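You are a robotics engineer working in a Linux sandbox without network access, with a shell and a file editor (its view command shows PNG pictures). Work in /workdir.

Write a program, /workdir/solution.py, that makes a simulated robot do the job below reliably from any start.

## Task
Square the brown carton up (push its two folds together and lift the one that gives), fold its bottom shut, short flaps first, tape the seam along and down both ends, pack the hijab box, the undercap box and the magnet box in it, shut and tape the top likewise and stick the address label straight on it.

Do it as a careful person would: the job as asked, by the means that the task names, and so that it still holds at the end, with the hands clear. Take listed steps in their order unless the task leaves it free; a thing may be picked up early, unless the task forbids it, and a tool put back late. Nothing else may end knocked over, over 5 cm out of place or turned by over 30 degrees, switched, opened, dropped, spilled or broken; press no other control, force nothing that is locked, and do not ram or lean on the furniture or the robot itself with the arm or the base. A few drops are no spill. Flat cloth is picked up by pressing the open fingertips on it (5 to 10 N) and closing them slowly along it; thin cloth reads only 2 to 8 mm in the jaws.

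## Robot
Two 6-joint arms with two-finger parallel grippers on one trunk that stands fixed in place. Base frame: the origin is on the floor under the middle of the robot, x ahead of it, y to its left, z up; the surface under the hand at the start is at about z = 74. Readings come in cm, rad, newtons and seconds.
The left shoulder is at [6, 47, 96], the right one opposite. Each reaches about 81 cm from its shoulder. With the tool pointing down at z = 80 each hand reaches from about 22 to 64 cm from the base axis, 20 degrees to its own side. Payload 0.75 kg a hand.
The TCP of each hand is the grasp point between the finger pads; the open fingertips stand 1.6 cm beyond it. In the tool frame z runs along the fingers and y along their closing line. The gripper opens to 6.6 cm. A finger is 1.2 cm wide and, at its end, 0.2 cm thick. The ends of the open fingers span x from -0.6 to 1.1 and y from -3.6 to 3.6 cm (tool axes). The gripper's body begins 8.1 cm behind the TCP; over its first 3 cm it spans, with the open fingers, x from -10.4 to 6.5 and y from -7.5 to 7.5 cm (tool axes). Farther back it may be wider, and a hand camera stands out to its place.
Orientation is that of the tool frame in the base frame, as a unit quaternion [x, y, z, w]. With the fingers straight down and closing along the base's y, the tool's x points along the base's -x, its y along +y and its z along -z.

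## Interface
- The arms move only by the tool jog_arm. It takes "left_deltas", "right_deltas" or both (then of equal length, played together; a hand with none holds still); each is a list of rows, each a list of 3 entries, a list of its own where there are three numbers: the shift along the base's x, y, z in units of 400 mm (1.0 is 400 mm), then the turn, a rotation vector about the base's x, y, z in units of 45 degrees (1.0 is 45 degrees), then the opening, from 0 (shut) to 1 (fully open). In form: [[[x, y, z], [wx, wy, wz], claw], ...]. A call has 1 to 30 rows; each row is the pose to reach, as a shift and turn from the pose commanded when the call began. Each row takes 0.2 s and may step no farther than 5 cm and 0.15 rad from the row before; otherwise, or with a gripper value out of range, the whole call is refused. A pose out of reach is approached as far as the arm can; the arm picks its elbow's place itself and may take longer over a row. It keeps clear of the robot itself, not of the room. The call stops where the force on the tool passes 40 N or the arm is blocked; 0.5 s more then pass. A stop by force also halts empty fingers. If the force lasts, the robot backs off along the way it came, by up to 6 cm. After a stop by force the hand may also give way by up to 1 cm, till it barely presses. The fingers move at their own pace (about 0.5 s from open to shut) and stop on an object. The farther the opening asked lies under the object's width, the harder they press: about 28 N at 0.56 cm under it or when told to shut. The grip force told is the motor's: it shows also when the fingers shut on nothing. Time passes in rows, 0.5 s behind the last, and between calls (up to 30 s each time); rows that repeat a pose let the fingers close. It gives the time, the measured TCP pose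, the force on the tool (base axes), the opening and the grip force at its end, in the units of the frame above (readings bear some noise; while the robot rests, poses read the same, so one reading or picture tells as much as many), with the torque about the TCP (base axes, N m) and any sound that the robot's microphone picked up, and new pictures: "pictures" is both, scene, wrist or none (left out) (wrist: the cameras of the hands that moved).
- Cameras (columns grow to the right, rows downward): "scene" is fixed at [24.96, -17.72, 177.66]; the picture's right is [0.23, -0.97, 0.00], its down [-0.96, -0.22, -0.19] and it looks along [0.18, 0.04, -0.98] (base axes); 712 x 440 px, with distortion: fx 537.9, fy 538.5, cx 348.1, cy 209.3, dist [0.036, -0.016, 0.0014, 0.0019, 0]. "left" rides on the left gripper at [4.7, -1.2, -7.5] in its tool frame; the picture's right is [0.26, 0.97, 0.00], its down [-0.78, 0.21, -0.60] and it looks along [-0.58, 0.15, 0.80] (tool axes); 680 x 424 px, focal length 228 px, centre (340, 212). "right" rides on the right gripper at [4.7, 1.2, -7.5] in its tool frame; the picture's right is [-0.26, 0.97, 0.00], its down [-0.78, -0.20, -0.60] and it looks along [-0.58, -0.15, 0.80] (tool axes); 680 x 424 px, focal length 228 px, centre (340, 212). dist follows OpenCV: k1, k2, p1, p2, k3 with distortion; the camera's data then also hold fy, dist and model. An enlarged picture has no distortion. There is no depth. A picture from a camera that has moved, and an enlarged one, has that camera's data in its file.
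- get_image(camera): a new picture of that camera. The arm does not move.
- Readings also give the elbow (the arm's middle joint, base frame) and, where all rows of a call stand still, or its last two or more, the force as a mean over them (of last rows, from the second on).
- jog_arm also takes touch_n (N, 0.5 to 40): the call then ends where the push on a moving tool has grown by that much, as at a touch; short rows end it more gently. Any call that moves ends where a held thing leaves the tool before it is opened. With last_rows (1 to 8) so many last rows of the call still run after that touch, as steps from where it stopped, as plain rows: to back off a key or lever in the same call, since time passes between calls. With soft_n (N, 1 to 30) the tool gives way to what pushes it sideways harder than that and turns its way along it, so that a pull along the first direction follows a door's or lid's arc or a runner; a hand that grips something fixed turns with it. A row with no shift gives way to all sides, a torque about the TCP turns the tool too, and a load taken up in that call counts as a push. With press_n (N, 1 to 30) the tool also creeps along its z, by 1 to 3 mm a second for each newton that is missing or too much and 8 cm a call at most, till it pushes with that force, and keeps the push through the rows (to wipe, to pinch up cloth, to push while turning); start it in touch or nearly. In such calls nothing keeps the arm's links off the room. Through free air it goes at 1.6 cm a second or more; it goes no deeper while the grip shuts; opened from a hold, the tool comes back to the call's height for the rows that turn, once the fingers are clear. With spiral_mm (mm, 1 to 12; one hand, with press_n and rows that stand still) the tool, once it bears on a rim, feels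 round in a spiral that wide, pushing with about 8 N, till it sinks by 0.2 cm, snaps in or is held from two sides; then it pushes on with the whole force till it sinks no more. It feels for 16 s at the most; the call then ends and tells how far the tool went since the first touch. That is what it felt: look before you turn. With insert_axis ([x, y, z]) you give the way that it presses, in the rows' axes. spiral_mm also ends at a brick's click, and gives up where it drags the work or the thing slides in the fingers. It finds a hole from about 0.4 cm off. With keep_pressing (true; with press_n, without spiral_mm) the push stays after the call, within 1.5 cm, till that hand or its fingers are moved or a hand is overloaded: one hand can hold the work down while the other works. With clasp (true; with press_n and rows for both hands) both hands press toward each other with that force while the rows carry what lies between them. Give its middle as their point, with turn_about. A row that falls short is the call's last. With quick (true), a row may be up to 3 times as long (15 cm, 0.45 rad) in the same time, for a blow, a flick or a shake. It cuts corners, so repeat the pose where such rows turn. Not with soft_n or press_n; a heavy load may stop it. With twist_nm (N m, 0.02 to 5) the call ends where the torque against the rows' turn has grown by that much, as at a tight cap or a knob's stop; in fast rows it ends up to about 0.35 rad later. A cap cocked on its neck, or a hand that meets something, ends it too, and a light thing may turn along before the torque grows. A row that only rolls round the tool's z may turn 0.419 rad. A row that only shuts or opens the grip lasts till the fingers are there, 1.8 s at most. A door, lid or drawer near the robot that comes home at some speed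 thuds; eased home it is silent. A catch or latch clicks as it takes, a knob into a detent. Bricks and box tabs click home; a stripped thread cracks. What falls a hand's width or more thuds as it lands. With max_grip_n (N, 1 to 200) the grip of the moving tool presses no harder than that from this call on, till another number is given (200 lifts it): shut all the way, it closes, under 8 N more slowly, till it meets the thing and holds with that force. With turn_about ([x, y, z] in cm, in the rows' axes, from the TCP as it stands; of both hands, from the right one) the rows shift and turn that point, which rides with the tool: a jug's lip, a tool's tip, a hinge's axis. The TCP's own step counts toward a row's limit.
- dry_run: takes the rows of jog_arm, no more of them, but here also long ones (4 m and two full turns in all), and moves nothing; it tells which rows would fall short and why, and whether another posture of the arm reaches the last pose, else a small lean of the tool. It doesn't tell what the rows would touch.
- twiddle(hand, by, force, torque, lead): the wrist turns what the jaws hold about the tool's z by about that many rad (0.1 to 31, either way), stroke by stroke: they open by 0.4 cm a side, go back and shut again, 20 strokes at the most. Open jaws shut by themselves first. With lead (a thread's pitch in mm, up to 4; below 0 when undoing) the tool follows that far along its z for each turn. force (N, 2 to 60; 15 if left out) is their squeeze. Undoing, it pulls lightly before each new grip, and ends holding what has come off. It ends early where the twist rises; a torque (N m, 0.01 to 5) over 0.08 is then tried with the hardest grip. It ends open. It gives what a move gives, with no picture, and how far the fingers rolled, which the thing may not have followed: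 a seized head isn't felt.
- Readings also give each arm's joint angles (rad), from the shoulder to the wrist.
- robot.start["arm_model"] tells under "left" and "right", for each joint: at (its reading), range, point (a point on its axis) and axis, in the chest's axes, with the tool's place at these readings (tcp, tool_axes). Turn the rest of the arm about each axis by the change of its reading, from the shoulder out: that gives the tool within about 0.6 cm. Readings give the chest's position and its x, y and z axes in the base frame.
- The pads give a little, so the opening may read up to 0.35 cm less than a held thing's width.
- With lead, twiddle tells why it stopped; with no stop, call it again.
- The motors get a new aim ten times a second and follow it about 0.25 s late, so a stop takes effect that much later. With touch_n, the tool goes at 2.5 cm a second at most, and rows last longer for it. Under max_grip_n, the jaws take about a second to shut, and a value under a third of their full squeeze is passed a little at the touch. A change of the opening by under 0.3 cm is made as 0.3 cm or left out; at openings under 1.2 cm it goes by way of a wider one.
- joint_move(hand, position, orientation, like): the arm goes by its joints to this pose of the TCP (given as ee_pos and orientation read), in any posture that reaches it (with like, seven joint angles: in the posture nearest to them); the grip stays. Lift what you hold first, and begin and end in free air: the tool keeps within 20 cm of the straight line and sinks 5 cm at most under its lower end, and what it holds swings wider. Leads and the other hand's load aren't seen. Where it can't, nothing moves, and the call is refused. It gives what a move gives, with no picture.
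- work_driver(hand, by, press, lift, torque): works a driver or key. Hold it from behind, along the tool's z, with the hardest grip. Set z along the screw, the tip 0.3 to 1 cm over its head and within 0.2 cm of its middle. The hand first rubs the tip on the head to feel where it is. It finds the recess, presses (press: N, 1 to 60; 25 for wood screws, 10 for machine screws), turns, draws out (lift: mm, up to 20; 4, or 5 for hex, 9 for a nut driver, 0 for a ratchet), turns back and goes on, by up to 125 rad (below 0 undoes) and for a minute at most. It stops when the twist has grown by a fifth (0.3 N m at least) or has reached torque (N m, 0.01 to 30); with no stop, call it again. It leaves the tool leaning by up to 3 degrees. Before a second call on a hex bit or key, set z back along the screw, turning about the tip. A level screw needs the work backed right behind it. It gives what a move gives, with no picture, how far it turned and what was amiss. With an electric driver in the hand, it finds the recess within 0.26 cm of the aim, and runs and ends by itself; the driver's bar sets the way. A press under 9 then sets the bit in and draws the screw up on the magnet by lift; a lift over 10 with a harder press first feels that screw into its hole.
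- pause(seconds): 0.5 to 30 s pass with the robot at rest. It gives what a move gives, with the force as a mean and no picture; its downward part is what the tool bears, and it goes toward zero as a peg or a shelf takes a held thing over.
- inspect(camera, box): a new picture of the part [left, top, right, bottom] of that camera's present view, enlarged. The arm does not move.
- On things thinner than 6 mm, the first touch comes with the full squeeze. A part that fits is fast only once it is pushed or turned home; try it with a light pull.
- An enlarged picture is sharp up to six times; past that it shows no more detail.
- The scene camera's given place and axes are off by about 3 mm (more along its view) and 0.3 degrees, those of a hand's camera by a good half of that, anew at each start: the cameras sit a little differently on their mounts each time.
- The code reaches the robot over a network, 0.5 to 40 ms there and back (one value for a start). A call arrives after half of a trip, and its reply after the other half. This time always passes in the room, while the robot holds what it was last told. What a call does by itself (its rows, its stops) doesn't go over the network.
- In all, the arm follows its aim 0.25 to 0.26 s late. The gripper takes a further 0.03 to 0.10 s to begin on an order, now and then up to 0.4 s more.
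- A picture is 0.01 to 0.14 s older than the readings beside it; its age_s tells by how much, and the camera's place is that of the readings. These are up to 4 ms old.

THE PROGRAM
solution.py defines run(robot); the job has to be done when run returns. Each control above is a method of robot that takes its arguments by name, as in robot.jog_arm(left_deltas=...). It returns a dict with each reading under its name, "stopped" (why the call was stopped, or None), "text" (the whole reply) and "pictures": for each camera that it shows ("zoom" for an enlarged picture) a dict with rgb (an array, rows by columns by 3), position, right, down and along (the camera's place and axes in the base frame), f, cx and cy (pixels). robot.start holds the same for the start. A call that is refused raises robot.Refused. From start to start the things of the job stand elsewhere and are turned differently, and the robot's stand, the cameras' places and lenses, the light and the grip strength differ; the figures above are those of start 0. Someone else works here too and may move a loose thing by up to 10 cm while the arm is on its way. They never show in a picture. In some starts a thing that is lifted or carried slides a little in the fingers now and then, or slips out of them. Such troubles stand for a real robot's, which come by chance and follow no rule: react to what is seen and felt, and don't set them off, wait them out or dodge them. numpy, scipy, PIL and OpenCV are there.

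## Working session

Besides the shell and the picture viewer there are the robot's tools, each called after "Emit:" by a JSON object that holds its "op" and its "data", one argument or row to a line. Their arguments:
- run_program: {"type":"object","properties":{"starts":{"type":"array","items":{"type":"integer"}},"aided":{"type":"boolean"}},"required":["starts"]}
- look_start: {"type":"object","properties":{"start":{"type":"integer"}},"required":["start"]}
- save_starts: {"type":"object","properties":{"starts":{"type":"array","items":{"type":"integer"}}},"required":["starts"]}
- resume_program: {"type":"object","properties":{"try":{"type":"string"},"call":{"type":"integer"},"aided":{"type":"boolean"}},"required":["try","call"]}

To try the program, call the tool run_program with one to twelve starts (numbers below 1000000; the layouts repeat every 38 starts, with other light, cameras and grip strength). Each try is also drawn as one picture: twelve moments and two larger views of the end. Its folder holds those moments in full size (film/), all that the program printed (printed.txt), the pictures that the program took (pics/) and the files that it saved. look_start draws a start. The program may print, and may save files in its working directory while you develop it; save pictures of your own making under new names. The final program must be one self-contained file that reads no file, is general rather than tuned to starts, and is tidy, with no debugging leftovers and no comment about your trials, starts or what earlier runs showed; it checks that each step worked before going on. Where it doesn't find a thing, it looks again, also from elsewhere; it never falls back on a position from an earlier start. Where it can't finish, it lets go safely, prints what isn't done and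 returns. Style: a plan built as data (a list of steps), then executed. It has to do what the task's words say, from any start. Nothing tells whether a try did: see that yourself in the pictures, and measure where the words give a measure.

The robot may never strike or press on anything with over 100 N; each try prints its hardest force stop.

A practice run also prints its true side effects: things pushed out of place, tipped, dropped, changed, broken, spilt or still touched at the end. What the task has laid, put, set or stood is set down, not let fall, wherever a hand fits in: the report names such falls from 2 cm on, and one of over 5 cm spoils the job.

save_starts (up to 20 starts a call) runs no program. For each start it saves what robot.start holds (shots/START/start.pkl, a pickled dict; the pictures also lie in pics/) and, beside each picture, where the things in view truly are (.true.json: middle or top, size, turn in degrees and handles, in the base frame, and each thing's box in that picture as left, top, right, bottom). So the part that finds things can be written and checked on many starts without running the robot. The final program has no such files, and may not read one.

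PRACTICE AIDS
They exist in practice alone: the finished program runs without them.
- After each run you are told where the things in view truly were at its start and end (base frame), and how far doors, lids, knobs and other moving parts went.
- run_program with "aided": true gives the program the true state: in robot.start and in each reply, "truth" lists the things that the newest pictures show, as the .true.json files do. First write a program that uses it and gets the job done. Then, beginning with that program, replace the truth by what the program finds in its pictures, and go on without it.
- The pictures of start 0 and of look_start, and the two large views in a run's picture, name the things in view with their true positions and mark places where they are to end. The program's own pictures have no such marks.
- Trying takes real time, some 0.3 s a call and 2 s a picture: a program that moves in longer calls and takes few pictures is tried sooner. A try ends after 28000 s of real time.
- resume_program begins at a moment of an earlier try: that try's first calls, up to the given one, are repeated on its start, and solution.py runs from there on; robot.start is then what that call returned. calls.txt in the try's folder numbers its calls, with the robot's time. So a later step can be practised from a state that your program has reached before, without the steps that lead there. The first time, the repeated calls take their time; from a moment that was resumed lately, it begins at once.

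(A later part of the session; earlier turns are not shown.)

Emit:
{"op": "resume_program", "data": {
  "try": "029_start22",
  "call": 31,
  "aided": true
}}

```text
start 22: the program ran to its end; ended at 192 s after 54 calls; force stops 0; side effects: swap gun is still touched; picture: runs/044_start22/film.png
truly, at the start (base frame, cm): brown carton middle [38.6, -7.2, 74.2], turned -85.0 degrees; hijab box middle [48.9, 30.0, 75.9], turned -92.0 degrees; brown carton inside top [34.2, -7.5, 81.8], turned -85.0 degrees; undercap box middle [47.6, 11.6, 75.7], turned 17.0 degrees; magnet box middle [34.1, 22.8, 75.3], turned -104.0 degrees; address label middle [60.0, 24.3, 81.5], turned -60.0 degrees; rung bracket middle [38.3, 40.5, 76.1], turned -90.0 degrees; brown carton left bottom flap middle [29.9, -4.4, 74.8], turned to 0.0 degrees (shut 90.0, open 0.0); brown carton front bottom flap middle [29.8, -7.9, 74.2], turned to 0.0 degrees (shut 90.0, open 0.0); rung bracket middle [44.1, 40.5, 76.1], turned -86.0 degrees; brown carton left wall middle [38.4, -3.7, 74.8], turned to 2.0 degrees (shut 90.0, open 0.0); rung bracket middle [32.5, 40.5, 76.1], turned -94.0 degrees; rung bracket middle [49.9, 40.5, 76.1], turned -94.0 degrees; brown carton back bottom flap middle [31.0, -22.8, 75.1], turned to 0.0 degrees (shut 90.0, open 0.0); brown carton back wall middle [39.9, -22.1, 75.1], turned to 178.0 degrees (shut 90.0, open 0.0); rung middle [46.5, 45.7, 75.9], turned 0.0 degrees
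truly, at the end (base frame, cm): brown carton middle [28.9, -11.9, 86.6], turned -72.0 degrees; hijab box middle [48.9, 30.0, 75.9], turned -92.0 degrees; brown carton inside top [36.2, -9.5, 91.1], turned -72.0 degrees; undercap box middle [47.6, 11.6, 75.7], turned 17.0 degrees; magnet box middle [34.1, 22.8, 75.3], turned -104.0 degrees; address label middle [60.0, 24.3, 81.5], turned -60.0 degrees; red tape gun middle [46.9, -29.0, 102.9], turned 126.0 degrees; brown carton right bottom flap middle [38.4, -16.4, 91.3], turned to 90.2 degrees (shut 90.0, open 0.0); brown carton right wall middle [39.7, -20.0, 86.6], turned to 90.8 degrees (shut 90.0, open 0.0); brown carton back bottom flap middle [45.3, -6.3, 95.0], turned to -30.5 degrees (shut 90.0, open 0.0); brown carton front bottom flap middle [31.8, -10.9, 94.0], turned to 52.8 degrees (shut 90.0, open 0.0); brown carton left wall middle [32.7, 1.2, 86.6], turned to 90.8 degrees (shut 90.0, open 0.0); brown carton back wall middle [43.4, -6.9, 86.6], turned to 89.2 degrees (shut 90.0, open 0.0); brown carton left bottom flap middle [33.9, -2.4, 91.5], turned to 86.5 degrees (shut 90.0, open 0.0); brown carton left top flap middle [32.7, 1.2, 78.1], turned to 0.5 degrees (shut 90.0, open 0.0); rung bracket middle [44.1, 40.5, 76.1], turned -86.0 degrees
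truly, parts that move: brown carton left bottom flap turns from 90 (shut) to 0 (open) degrees: 0 at the start, 0 to 149.1 on the way, 86.5 at the end; brown carton front bottom flap turns from 90 (shut) to 0 (open) degrees: 0 at the start, -1.5 to 90.3 on the way, 52.8 at the end; brown carton left wall turns from 90 (shut) to 0 (open) degrees: 2 at the start, 2 to 101.3 on the way, 90.8 at the end; brown carton back bottom flap turns from 90 (shut) to 0 (open) degrees: 0 at the start, -55 to 0 on the way, -30.5 at the end; brown carton back wall turns from 90 (shut) to 0 (open) degrees: 178 at the start, 78.7 to 178 on the way, 89.2 at the end; brown carton right bottom flap turns from 90 (shut) to 0 (open) degrees: 0 at the start, 0 to 149.9 on the way, 90.2 at the end; brown carton right wall turns from 90 (shut) to 0 (open) degrees: 92.5 at the start, 87.4 to 101.3 on the way, 90.8 at the end; brown carton right top flap turns from 90 (shut) to 0 (open) degrees: 0 at the start, -0.1 to 0 on the way, -0.1 at the end
p=2.0 
t=122 r p=[ 48.  -15.8  90.5] e=[0. 0. 0.] eR=[0. 0. 0.] F=[-6. -4. -2.] op=2.06 
free bbf=-1 btf=1 bw=88 fbf=-1 lbf=86 ltf=0 lw=92 rbf=91 rtf=0 rw=92 [('f', [34.4, -11.4, 86.6]), ('l', [37.2, 2.2, 86.6])] [(-68.0, 90)]
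   WARN left [0.74 0.95 0.2  0.37 1.63 0.76] -0.6
   REACH left hand out of reach, approached as far as the arm can: row 8 (row 8: the arm is stretched; short by 1.4 cm and 0.087 rad)
   WARN left [0.75 0.95 0.2  0.36 1.62 0.78] -0.2
   REACH left hand out of reach, approached as far as the arm can: row 2 (row 2: the arm is stretched; short by 0.8 cm and 0.035 rad)
30 bbf=-1 btf=1 bw=88 fbf=-1 lbf=86 ltf=0 lw=92 rbf=91 rtf=0 rw=92 [('f', [34.4, -11.4, 86.6]), ('b', [48.4, -5.0, 86.6])] [(-68.0, 90)]
[0. 0. 0.] [0. 0. 0.]
   WARN left [0.75 1.01 0.2  0.49 1.56 0.67] -0.0
   REACH left hand out of reach, approached as far as the arm can: row 4 (row 4: the arm is stretched; short by 1.2 cm and 0.052 rad)
70 bbf=-1 btf=1 bw=88 fbf=2 lbf=86 ltf=0 lw=92 rbf=91 rtf=0 rw=92 [('f', [34.3, -11.2, 86.6]), ('b', [48.4, -5.0, 86.6])] [(-68.0, 90)]
[0. 0. 0.] [0. 0. 0.]
90 bbf=-52 btf=-20 bw=93 fbf=90 lbf=90 ltf=0 lw=87 rbf=90 rtf=-0 rw=87 [('f', [28.8, -11.9, 86.6]), ('b', [43.5, -7.4, 86.3])] [(-71.0, 91)]
[-1.  -0.7 -1.2] [0.1 0.3 0.9]
   WARN left [0.76 1.13 0.2  0.65 1.47 0.5 ] -0.1
   REACH left hand out of reach, approached as far as the arm can: row 5 (row 5: the arm is stretched; short by 1.9 cm and 0.017 rad)
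back bbf=-41 btf=-9 bw=91 fbf=61 lbf=88 ltf=0 lw=89 rbf=90 rtf=-0 rw=89 [('f', [28.2, -11.6, 86.6]), ('b', [43.0, -7.6, 86.6])] [(-74.0, 90)]
   WARN left [0.74 1.08 0.2  0.66 1.52 0.5 ] -1.4
   REACH left hand out of reach, approached as far as the arm can: row 1 (row 1: the arm is stretched; short by 4.2 cm and 0.017 rad)
[-0.05  0.43  1.51  0.07  0.96  2.88] (array([-0.05,  0.67,  1.62,  0.09,  0.61,  2.85]), 14.729751388737967)
t=176 r p=[ 56.6 -48.8  76.8] e=[ 0.   0.2 -0.2] eR=[ 0. -0.  0.] F=[-13.  -0.   6.] op=2.18 
t=177 r p=[ 56.5 -48.5  79.8] e=[ 0.1 -0.   0.8] eR=[ 0. -1.  0.] F=[  2.   0. -14.] op=2.18 
([60.1, -46.0, 79.9], 12.0, 1, [[51.3, -49.6, 80.0]])
[36.2 -9.5 74. ] [ 0.32 -0.95  0.  ]
[-0.06  0.07  1.62  0.06  1.22  2.89] [ 0.59 -0.33  2.4   0.89 -0.38 -0.92]
   REACH right hand out of reach, approached as far as the arm can: row 17 (row 17: the arm can't take that pose from this posture; short by 0.4 cm and 0.07 rad)
 fk [9.9 2.8 2.7] true [9.8 1.3 2.4] beta -34 -11 F [ 6.  6. -3.] c [36.2 -9.5] -71 [-30, 53]
```

```bash
cd /workdir; head -22 runs/044_start22/printed.txt | cut -c1-220
```

```text
t=99 l p=[41.2  0.  82.5] e=[0.2 0.5 0. ] eR=[-0. -0.  0.] F=[-9. 14.  6.] op=6.59 
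t=99 r p=[ 41.8 -24.9  82.5] e=[ 0.  -0.4  0. ] eR=[-0.  0. -0.] F=[-8. -8.  7.] op=6.59 
lift bbf=0 btf=0 bw=91 ftf=0 lbf=-0 ltf=-0 lw=89 rbf=0 rtf=0 rw=89 [('f', [40.8, -7.8, 82.8]), ('r', [46.1, -17.8, 90.4])] [(-62.0, 0)]
turned bbf=0 btf=0 bw=79 ftf=0 lbf=-0 ltf=-0 lw=101 rbf=0 rtf=0 rw=101 [('f', [34.6, -11.2, 92.2]), ('r', [45.1, -17.7, 91.8])] [(-70.0, 90)]
t=108 l p=[35.2  3.8 86.6] e=[-0.2  0.6 -0.1] eR=[-1. -2.  0.] F=[-6. 12.  6.] op=6.59 
t=108 r p=[ 46.4 -18.   86.3] e=[ 0.6 -0.4  0.2] eR=[ 1. -0. -2.] F=[-11.  -8.   7.] op=6.59 
let go bbf=0 btf=0 bw=85 fbf=0 lbf=-0 ltf=0 lw=95 rbf=0 rtf=0 rw=95 [('f', [34.3, -11.0, 86.6]), ('l', [36.7, 3.0, 86.6])] [(-67.0, 90)]
[41.4 -8.  74. ] [ 0.47 -0.88 -0.  ]
down bbf=-2 btf=-0 bw=88 fbf=-2 lbf=111 ltf=0 lw=92 rbf=131 rtf=0 rw=92 [('f', [34.1, -10.6, 86.6]), ('l', [36.7, 3.0, 86.6])] [(-67.0, 90)]
t=120 l p=[38.9  1.3 91.2] e=[ 0.1  0.4 -1.2] eR=[ 1. -1.  0.] F=[ 1. -2.  7.] op=6.59 
t=120 r p=[ 48.1 -15.7  90.8] e=[-0.   0.3 -0.8] eR=[-1.  0.  1.] F=[3. 2. 9.] op=6.59 
   STOP stopped in row 4 (right hand): the held thing left the tool; the commanded pose is now the measured one
pinch bbf=-1 btf=-0 bw=87 fbf=-2 lbf=147 ltf=0 lw=93 rbf=150 rtf=0 rw=93 [('f', [34.4, -11.2, 86.6]), ('l', [37.4, 2.4, 86.6])] [(-69.0, 90)]
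t=122 l p=[38.8  1.9 90.6] e=[0. 0. 0.] eR=[0. 0. 0.] F=[ 4. -9.  2.] op=2.0 
t=122 r p=[ 48.  -15.8  90.5] e=[0. 0. 0.] eR=[0. 0. 0.] F=[-6. -4. -2.] op=2.06 
free bbf=-1 btf=1 bw=88 fbf=-1 lbf=86 ltf=0 lw=92 rbf=91 rtf=0 rw=92 [('f', [34.4, -11.4, 86.6]), ('l', [37.2, 2.2, 86.6])] [(-68.0, 90)]
   WARN left [0.74 0.95 0.2  0.37 1.63 0.76] -0.6
   REACH left hand out of reach, approached as far as the arm can: row 8 (row 8: the arm is stretched; short by 1.4 cm and 0.087 rad)
   WARN left [0.75 0.95 0.2  0.36 1.62 0.78] -0.2
   REACH left hand out of reach, approached as far as the arm can: row 2 (row 2: the arm is stretched; short by 0.8 cm and 0.035 rad)
30 bbf=-1 btf=1 bw=88 fbf=-1 lbf=86 ltf=0 lw=92 rbf=91 rtf=0 rw=92 [('f', [34.4, -11.4, 86.6]), ('b', [48.4, -5.0, 86.6])] [(-68.0, 90)]
[0. 0. 0.] [0. 0. 0.]
```

View /workdir/runs/044_start22/film.png

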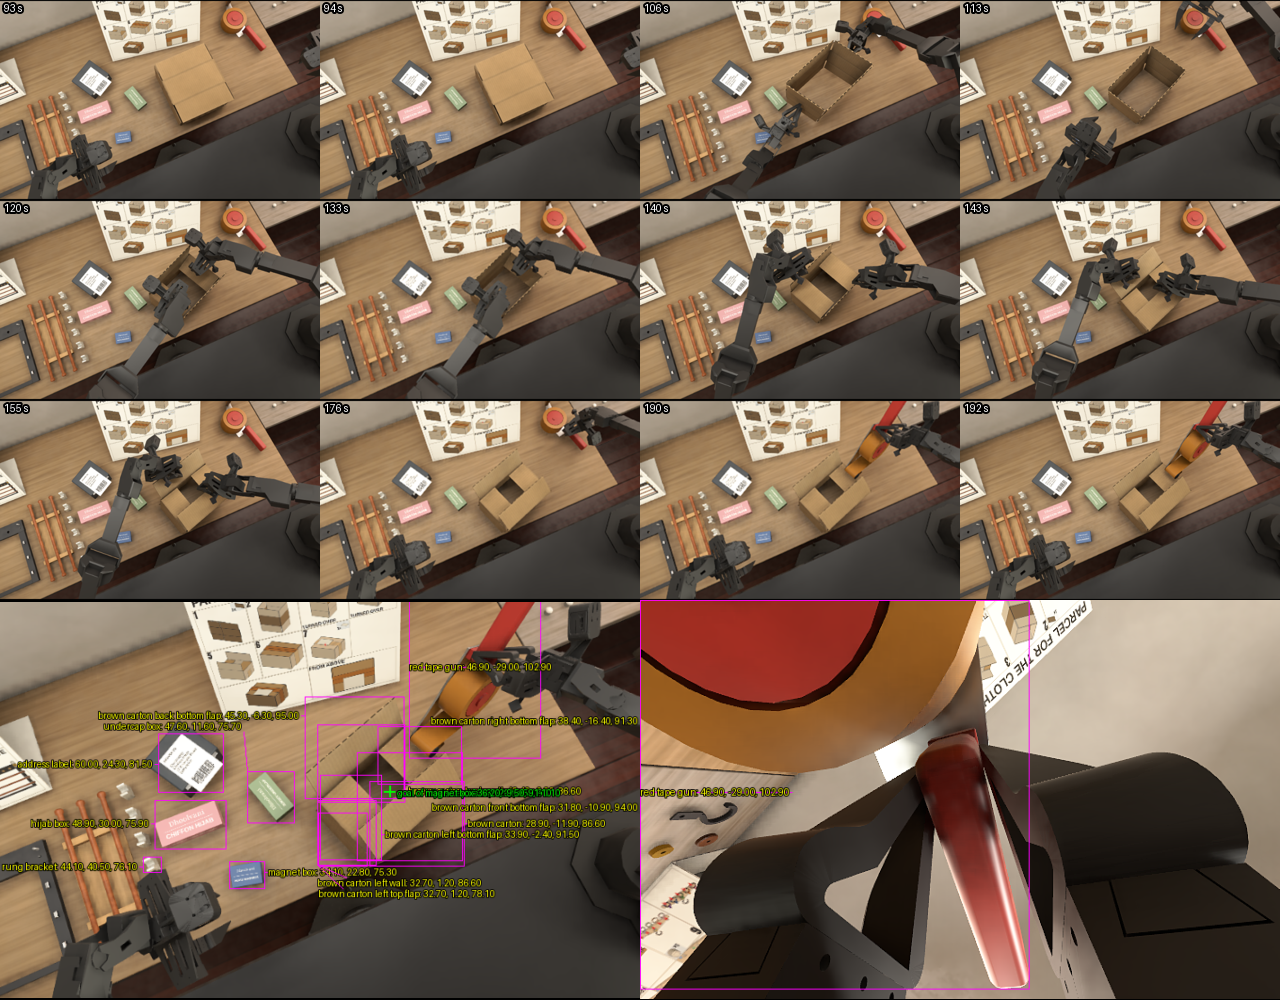

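```bash
cd /workdir; ls dev; cat dev/lib0.py dev/lib1.py dev/kin.py
```

```text
__pycache__
fr.py
fr2.py
kin.py
layouts.py
lib0.py
lib1.py
mont.py
st.py
t1.py
t2.py
t3.py
vis0.py
x_flap.py
x_gun.py
x_open.py
x_work.py
import time, math, json
import numpy as np, cv2
from scipy.spatial.transform import Rotation as Rot, Slerp
np.set_printoptions(precision=2, suppress=True, linewidth=160)
X,Y,Z=np.eye(3)
def unit(v):
    v=np.asarray(v,float); return v/np.linalg.norm(v)
def rot(axis,deg): return Rot.from_rotvec(unit(axis)*math.radians(deg)).as_matrix()
def rv(R): return Rot.from_matrix(R).as_rotvec()
def frame(z,y):
    z=unit(z); y=np.asarray(y,float); y=unit(y-z*(y@z)); return np.column_stack([np.cross(y,z),y,z])
DOWN=frame(-Z,Y)
def V(*a): return np.array(a,float)

class Rob:
    def __init__(s,robot,cmd=None):
        s.r=robot; s.last=robot.start; s.cmd={}; s.grip={}
        for h in('left','right'):
            s.cmd[h]=s.pose(h); s.grip[h]=1.0 if s.last[h+'_opening']>6.4 else 0.0
        s.t0=time.time()
    def pose(s,h):
        return V(*s.last[h+'_ee_pos']),Rot.from_quat(s.last[h+'_orientation']).as_matrix()
    def force(s,h): return V(*s.last[h+'_contact_force'])
    def play(s,paths,speed=3.0,turn=0.12,hold=0,verbose=True,**kw):
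        """paths: hand -> list of (p,R,grip); all the same length; None keeps."""
        cur={h:(s.cmd[h][0],s.cmd[h][1],s.grip[h]) for h in paths}
        rows={h:[] for h in paths}
        n=len(next(iter(paths.values())))
        for i in range(n):
            tgt={}
            k=1
            for h in paths:
                w=list(paths[h][i])+[None]*3
                p=cur[h][0] if w[0] is None else V(*w[0]); R=cur[h][1] if w[1] is None else w[1]; g=cur[h][2] if w[2] is None else w[2]
                tgt[h]=(p,R,g)
                k=max(k,math.ceil(np.linalg.norm(p-cur[h][0])/speed-1e-6),math.ceil(np.linalg.norm(rv(R@cur[h][1].T))/turn-1e-6))
            for h in paths:
                p0,R0,g0=cur[h]; p,R,g=tgt[h]; d=rv(R@R0.T)
                for j in range(1,k+1):
                    rows[h].append((p0+(p-p0)*j/k,Rot.from_rotvec(d*j/k).as_matrix()@R0,g))
            cur=tgt
        for h in paths: rows[h]+= [rows[h][-1]]*hold
        N=len(next(iter(rows.values())))
        i=0
        while i<N:
            j=min(N,i+30)
            while any(np.linalg.norm(rv(rows[h][m][1]@s.cmd[h][1].T))>3.0 for h in paths for m in range(i,j)): j-=1
            a={h+'_deltas':[[list((p-s.cmd[h][0])/40),list(rv(R@s.cmd[h][1].T)/(math.pi/4)),float(g)] for p,R,g in rows[h][i:j]] for h in paths}
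            t=time.time()
            s.last=s.r.jog_arm(**a,**kw)
            for h in paths:
                s.cmd[h]=rows[h][j-1][:2]; s.grip[h]=rows[h][j-1][2]
            if s.last['stopped']:
                for h in paths: s.cmd[h]=s.pose(h)
            if verbose: s.report(paths,time.time()-t)
            if s.last['stopped']: return False
            i=j
        return True
    def report(s,hands,dt=0):
        for h in hands:
            p,R=s.pose(h)
            print(f"t={s.last['time']:.1f} ({dt:.1f}s) {h[0]} p={p} e={p-s.cmd[h][0]} eR={np.degrees(rv(R@s.cmd[h][1].T)).round(1)} F={s.force(h).round(1)} op={s.last[h+'_opening']}", (s.last['stopped'] or '')[:110], extra(s.last))
    def go(s,h,p=None,R=None,g=None,**kw): return s.play({h:[(p,R,g)]},**kw)
    def save(s,name='cmd.json'):
        json.dump({h:[s.cmd[h][0].tolist(),s.cmd[h][1].tolist(),s.grip[h]] for h in s.cmd},open(name,'w'))
    def load(s,name):
        d=json.load(open(name))
        for h in d: s.cmd[h]=(V(*d[h][0]),np.array(d[h][1])); s.grip[h]=d[h][2]
    def zoom(s,cam,pt,half):
        """zoom picture round a world point"""
        c=s.cams[cam] if hasattr(s,'cams') else None
KNOWN=('time','left_','right_','chest','left joints allow','right joints allow','stop')
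def extra(r):
    return ' | '.join(l for l in r['text'].split('\n') if l and not l.startswith(KNOWN))
def project(c,P):
    d=np.atleast_2d(P)-c['position']; z=d@c['along']; x=d@c['right']/z; y=d@c['down']/z
    if 'dist' in c:
        k1,k2,p1,p2,k3=c['dist']; r2=x*x+y*y; g=1+k1*r2+k2*r2**2+k3*r2**3
        x,y=x*g+2*p1*x*y+p2*(r2+2*x*x), y*g+p1*(r2+2*y*y)+2*p2*x*y
    return np.stack([c['cx']+c['f']*x,c['cy']+c.get('fy',c['f'])*y],-1)
def zoom_scene(robot,cam,pt,half):
    u,v=project(cam,V(*pt))[0]; r=cam['f']*half/((V(*pt)-cam['position'])@cam['along'])
    H,W=440,712
    box=[max(0,u-r*1.6),max(0,v-r),min(W,u+r*1.6),min(H,v+r)]
    return robot.inspect(camera='scene',box=[int(b) for b in box])
def truth(r,pre='brown'):
    for t in r.get('truth') or []:
        if pre in t['name']: print('   ',t['name'],{k:v for k,v in t.items() if k in('centre','yaw','tilt','now','top','foot_top_z')})
def walls(r):
    o=[]
    for t in r.get('truth') or []:
        if t['name']=='brown carton': o.append(f"C{t['centre']} yaw{t['yaw']} tilt{t['tilt']}")
        elif 'brown' in t['name'] and 'now' in t: o.append(''.join(w[0].upper() if i==0 else w[0] for i,w in enumerate(t['name'].split()[2:])) .replace('f','',0)+f"={t['now']:.0f}")
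    print('     ',' '.join(sorted(o)))
def lean(d,tilt,roll=0):
    """tool leaning its fingers toward d, natural roll (camera under)"""
    d=unit(d); z=-Z*math.cos(math.radians(tilt))+d*math.sin(math.radians(tilt))
    return frame(z,np.cross(Z,d))@rot(Z,roll)
def tip(p,R): return V(*p)-1.6*R[:,2]
def hd(deg): return V(math.cos(math.radians(deg)),math.sin(math.radians(deg)),0)
from kin import *
def T(r,name):
    for t in r.get('truth') or []:
        if t['name']==name: return t
def wall_angle(r):
    for t in r.get('truth') or []:
        if t['name'] in('brown carton left wall','brown carton right wall'): return t['now']
        if t['name']=='brown carton back wall': return 180-t['now']
CAM={'left':(V(4.7,-1.2,-7.5),V(.26,.97,0),V(-.78,.21,-.6),V(-.58,.15,.8)),'right':(V(4.7,1.2,-7.5),V(-.26,.97,0),V(-.78,-.2,-.6),V(-.58,-.15,.8))}
def wcam(b,h):
    p,R=b.pose(h); c=CAM[h]
    return dict(position=p+R@c[0],right=R@unit(c[1]),down=R@unit(c[2]),along=R@unit(c[3]),f=228.,cx=340.,cy=212.)
def zoom_wrist(b,h,pt,half):
    u,v=project(wcam(b,h),V(*pt))[0]
    return b.r.inspect(camera=h,box=[int(max(0,u-half*1.6)),int(max(0,v-half)),int(min(680,u+half*1.6)),int(min(424,v+half))])
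def look(b):
    r=b.r.get_image(camera='scene'); return r
def carton(r):
    t=T(r,'brown carton')
    if t: return V(*t['centre']),t['yaw'],t['tilt']
    t=T(r,'brown carton left wall')
    return None
def settle(b,hs,n=1):
    """hs: hand->target position; corrects the command by the measured error"""
    for _ in range(n):
        b.play({h:[(b.cmd[h][0]+np.clip(p-b.pose(h)[0],-1.5,1.5),None,None)] for h,p in hs.items()},verbose=False)
from lib0 import *
import pickle
DRAG=V(2.2,10,6,3.5,4,3)/1000; SAG=V(.5,-6,-3.5,0,0,0)/1000
HANDS=('left','right'); STIFF=V(60,265,227,12,40,10)*100
class Bot:
    def __init__(s,robot):
        s.r=robot; s.last=robot.start; s.goal={}; s.cmd={}; s.grip={}; s.q={}; s.drag={}; s.bias={}; s.push={}
        for h in HANDS:
            s.sync(h); s.grip[h]=min(1.,s.last[h+'_opening']/6.59)
        s.verbose=False
    def pose(s,h): return V(*s.last[h+'_ee_pos']),Rot.from_quat(s.last[h+'_orientation']).as_matrix()
    def tip(s,h): p,R=s.pose(h); return p+1.6*R[:,2]
    def force(s,h): return V(*s.last[h+'_contact_force'])
    def qm(s,h): return ik(h,*s.pose(h),joints(s.last,h))[0]
    def sync(s,h):
        s.goal[h]=s.cmd[h]=s.pose(h); s.q[h]=s.qm(h); s.drag[h]=np.zeros(6); s.bias[h]=SAG.copy(); s.push[h]=np.zeros(3)
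    def play(s,paths,speed=4.0,turn=0.12,hold=0,free=False,**kw):
        cur={h:(*s.goal[h],s.grip[h],s.push[h]) for h in paths}; rows={h:[] for h in paths}
        for i in range(len(next(iter(paths.values())))):
            tgt={}; k=1
            for h in paths:
                w=list(paths[h][i])+[None]*4
                tgt[h]=tuple(c if x is None else x for c,x in zip(cur[h],w))
                k=max(k,math.ceil(np.linalg.norm(tgt[h][0]-cur[h][0])/speed-1e-6),math.ceil(np.linalg.norm(rv(tgt[h][1]@cur[h][1].T))/turn-1e-6),math.ceil(np.linalg.norm(tgt[h][3]-cur[h][3])/2.5))
            for h in paths:
                p0,R0,g0,f0=cur[h]; p,R,g,f=tgt[h]; d=rv(R@R0.T)
                rows[h]+=[(p0+(p-p0)*j/k,Rot.from_rotvec(d*j/k).as_matrix()@R0,g,f0+(f-f0)*j/k) for j in range(1,k+1)]
            cur=tgt
        for h in paths: rows[h]+=[rows[h][-1]]*hold
        N=len(next(iter(rows.values()))); i=0
        while i<N:
            a={h:[] for h in paths}; base=dict(s.cmd); j=i
            while j<N and len(a[h])<27 and all(np.linalg.norm(rv(rows[h][j][1]@base[h][1].T))<2.8 for h in paths):
                nxt={}
                for h in paths:
                    p,R,g,f=rows[h][j]; s.push[h]=f; q,slack=ik(h,p,R,s.q[h])
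                    if slack<0 or (q<LO).any() or (q>HI).any(): s.warn(h,q,slack)
                    s.drag[h]=np.clip(s.drag[h]+(q-s.q[h])/.003,-1,1); s.q[h]=q
                    J=jac(h,q); t=J@(DRAG*s.drag[h]+s.bias[h]+J[:3].T@f/STIFF)
                    nxt[h]=(p+t[:3],Rot.from_rotvec(t[3:]).as_matrix()@R); s.goal[h]=(p,R); s.grip[h]=g
                k=max(max(math.ceil(np.linalg.norm(nxt[h][0]-s.cmd[h][0])/4.9),math.ceil(np.linalg.norm(rv(nxt[h][1]@s.cmd[h][1].T))/.148),1) for h in paths)
                for h in paths:
                    p0,R0=s.cmd[h]; d=rv(nxt[h][1]@R0.T)
                    for m in range(1,k+1):
                        p=p0+(nxt[h][0]-p0)*m/k; R=Rot.from_rotvec(d*m/k).as_matrix()@R0
                        a[h].append([((p-base[h][0])/40).tolist(),(rv(R@base[h][1].T)/(math.pi/4)).tolist(),float(s.grip[h])])
                    s.cmd[h]=nxt[h]
                j+=1
            s.last=s.r.jog_arm(**{h+'_deltas':a[h] for h in paths},**kw); i=j
            if 'out of reach' in s.last['text']:
                print('   REACH',extra(s.last)[:200])
                for h in paths: s.sync(h)
                return False
            if s.last['stopped']:
                print('   STOP',s.last['stopped'][:150])
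                for h in HANDS: s.sync(h)
                return False
            if s.verbose: s.report(paths)
        if free:
            for h in paths:
                e=s.q[h]-s.qm(h); s.bias[h]=s.bias[h]+.8*np.clip(e,-.04,.04)
        return True
    def warn(s,h,q,slack):
        if getattr(s,'_w',None)!=s.last['time']: print('   WARN',h,q,round(slack,1)); s._w=s.last['time']
    def go(s,h,p=None,R=None,g=None,f=None,**kw): return s.play({h:[(p,R,g,f)]},**kw)
    def by(s,h,d,**kw): return s.go(h,s.goal[h][0]+d,**kw)
    def settle(s,*hs,n=1):
        for _ in range(n): s.play({h:[()] for h in hs or HANDS},free=True)
    def exact(s,h,axis=Z,tol=.06,n=8):
        for _ in range(n):
            e=s.err(h)@axis
            if abs(e)<tol: return True
            eq=np.r_[np.linalg.solve(jac(h,s.q[h])[:3,:3],e*axis),0,0,0]
            flip=(eq*s.drag[h]<0)&(np.abs(eq)>.001)
            s.drag[h]=np.where(flip,np.sign(eq)*.5,s.drag[h]); s.bias[h]=s.bias[h]+eq
            s.play({h:[()]})
        return False
    def err(s,h): return s.goal[h][0]-s.pose(h)[0]
    def report(s,hands=HANDS):
        for h in hands:
            p,R=s.pose(h)
            print(f"t={s.last['time']:.0f} {h[0]} p={p.round(1)} e={s.err(h).round(1)} eR={np.degrees(rv(s.goal[h][1]@R.T)).round(0)} F={s.force(h).round(0)} op={s.last[h+'_opening']}",extra(s.last))
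    def save(s,name='state.pkl'): pickle.dump((s.goal,s.cmd,s.grip,s.q,s.drag,s.bias,s.push),open(name,'wb'))
    def load(s,name): s.goal,s.cmd,s.grip,s.q,s.drag,s.bias,s.push=(pickle.load(open(name,"rb"))+(s.push,))[:7]

def low(R,g):
    o=[1.6*R[:,2]+s*g*3.3*R[:,1] for s in(1,-1)]
    return 1.6*R[:,2] if abs(R[2,1])<.05 else min(o,key=lambda v:v[2])
def cart(r):
    t=T(r,'brown carton')
    if t: c=V(*t['centre']); c[2]=74; return c,t['yaw']
    t=T(r,'brown carton back wall'); a=t['axis']; yaw=math.degrees(math.atan2(a[1],a[0]))%180; yaw=(yaw-90) if yaw<90 else yaw-270
    c=V(*t['pivot'])-26*hd(yaw); c[2]=74; return c,yaw
def drag(b,to,yaw2):
    b.play({'left':[(V(30,30,100),DOWN)],'right':[(V(28,-50,100),DOWN,1)]})
    c,yaw=cart(look(b)); m=c+7.5*hd(yaw); m2=to+7.5*hd(yaw2)
    R=lean(hd(yaw+180),0); R2=lean(hd(yaw2+180),0)
    b.play({'right':[(m+9*Z,R,1),(m+5*Z,R,1)]},free=True); b.go('right',m+2.2*Z,speed=.8)
    b.go('right',m2+2.2*Z,R2,speed=1,turn=.05); F=b.force('right'); b.by('right',8*Z)
    b.go('right',V(28,-50,100),DOWN); return look(b)

def aim(h,eye,target,upv=Z):
    """tool pose that puts the hand camera at eye, looking at target, camera under the fingers"""
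    a=unit(target-eye); rt=unit(np.cross(upv,a)); c=CAM[h]
    Ct=np.column_stack([unit(c[1]),np.cross(unit(c[3]),unit(c[1])),unit(c[3])]); R=np.column_stack([rt,np.cross(a,rt),a])@Ct.T
    R=Rot.from_matrix(R).as_matrix(); return eye-R@c[0],R
import math, numpy as np
SH={'left':np.array([6,47,96.]),'right':np.array([6,-47,96.])}
SG={'left':-1,'right':1}
L1=math.hypot(30,6); A1=math.atan2(6,30); L2=30.0; L3=20.0
LO=np.array([-3.05,-1.81,0.035,-3.05,-1.83,-3.05]); HI=np.array([3.05,1.22,3.10,3.05,2.19,3.05])
def Rz(a): c,s=math.cos(a),math.sin(a); return np.array([[c,-s,0],[s,c,0],[0,0,1]])
def Ry(a): c,s=math.cos(a),math.sin(a); return np.array([[c,0,s],[0,1,0],[-s,0,c]])
def ik(h,p,R,near=None):
    w=np.asarray(p)-L3*R[:,2]-SH[h]; a=math.atan2(w[1],w[0]); r=math.hypot(w[0],w[1]); d=math.hypot(r,w[2])
    slack=L1+L2-d; d=min(d,L1+L2-1e-6)
    el=math.acos((d*d-L1*L1-L2*L2)/(2*L1*L2))
    q2=math.atan2(r,w[2])-math.atan2(L2*math.sin(el),L1+L2*math.cos(el))-A1; q4=el+A1
    M=(Rz(a)@Ry(q2+q4)).T@R; b=math.acos(np.clip(M[2,2],-1,1)); q5=math.atan2(M[1,2],M[0,2]); q7=math.atan2(M[2,1],-M[2,0])
    s=SG[h]; wrap=lambda x:(x+math.pi)%(2*math.pi)-math.pi
    sols=[np.array([s*a,q2,q4,s*q5,b,s*q7]),np.array([s*a,q2,q4,s*wrap(q5+math.pi),-b,s*wrap(q7+math.pi)])]
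    if near is None: return sols[0],slack
    for q in sols:
        for i in(3,5): q[i]=near[i]+wrap(q[i]-near[i])
    return min(sols,key=lambda q:np.abs(q-near).sum()),slack
def joints(r,h): return np.delete(np.array(r[h+'_joint angles']),2)
def links(h,q):
    R1=Rz(SG[h]*q[0]); e=SH[h]+R1@Ry(q[1])@[6,0,30]; return e,e+R1@Ry(q[1]+q[2])@[0,0,30]
def fk(h,q):
    s=SG[h]; R1=Rz(s*q[0]); e=SH[h]+R1@Ry(q[1])@[6,0,30]; R3=R1@Ry(q[1]+q[2]); w=e+R3@[0,0,30]
    R=R3@Rz(s*q[3])@Ry(q[4])@Rz(s*q[5]); return w+L3*R[:,2],R
def jac(h,q):
    """6x6 geometric jacobian at the TCP (cm, rad)"""
    s=SG[h]; R1=Rz(s*q[0]); e=SH[h]+R1@Ry(q[1])@[6,0,30]; R3=R1@Ry(q[1]+q[2]); w=e+R3@[0,0,30]
    R4=R3@Rz(s*q[3]); R5=R4@Ry(q[4]); p=w+L3*R5[:,2]
    ax=[s*R1[:,2],R1[:,1],R1[:,1],s*R3[:,2],R4[:,1],s*R5[:,2]]; at=[SH[h],SH[h],e,w,w,w]
    return np.array([np.r_[np.cross(a,p-o),a] for a,o in zip(ax,at)]).T
def branches(h,p,R):
    q,slack=ik(h,p,R); w=lambda x:(x+math.pi)%(2*math.pi)-math.pi
    return [q,np.array([q[0],q[1],q[2],w(q[3]+math.pi),-q[4],w(q[5]+math.pi)])]
def follow(h,poses,q):
    """joint path along the poses from posture q; returns path, margin to limits, least wrist bend, least slack"""
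    Q=[];sl=99
    for p,R in poses:
        q,s=ik(h,p,R,q); Q.append(q); sl=min(sl,s)
    Q=np.array(Q); return Q,min((Q-LO).min(),(HI-Q).min()),np.abs(Q[:,4]).min(),sl
```

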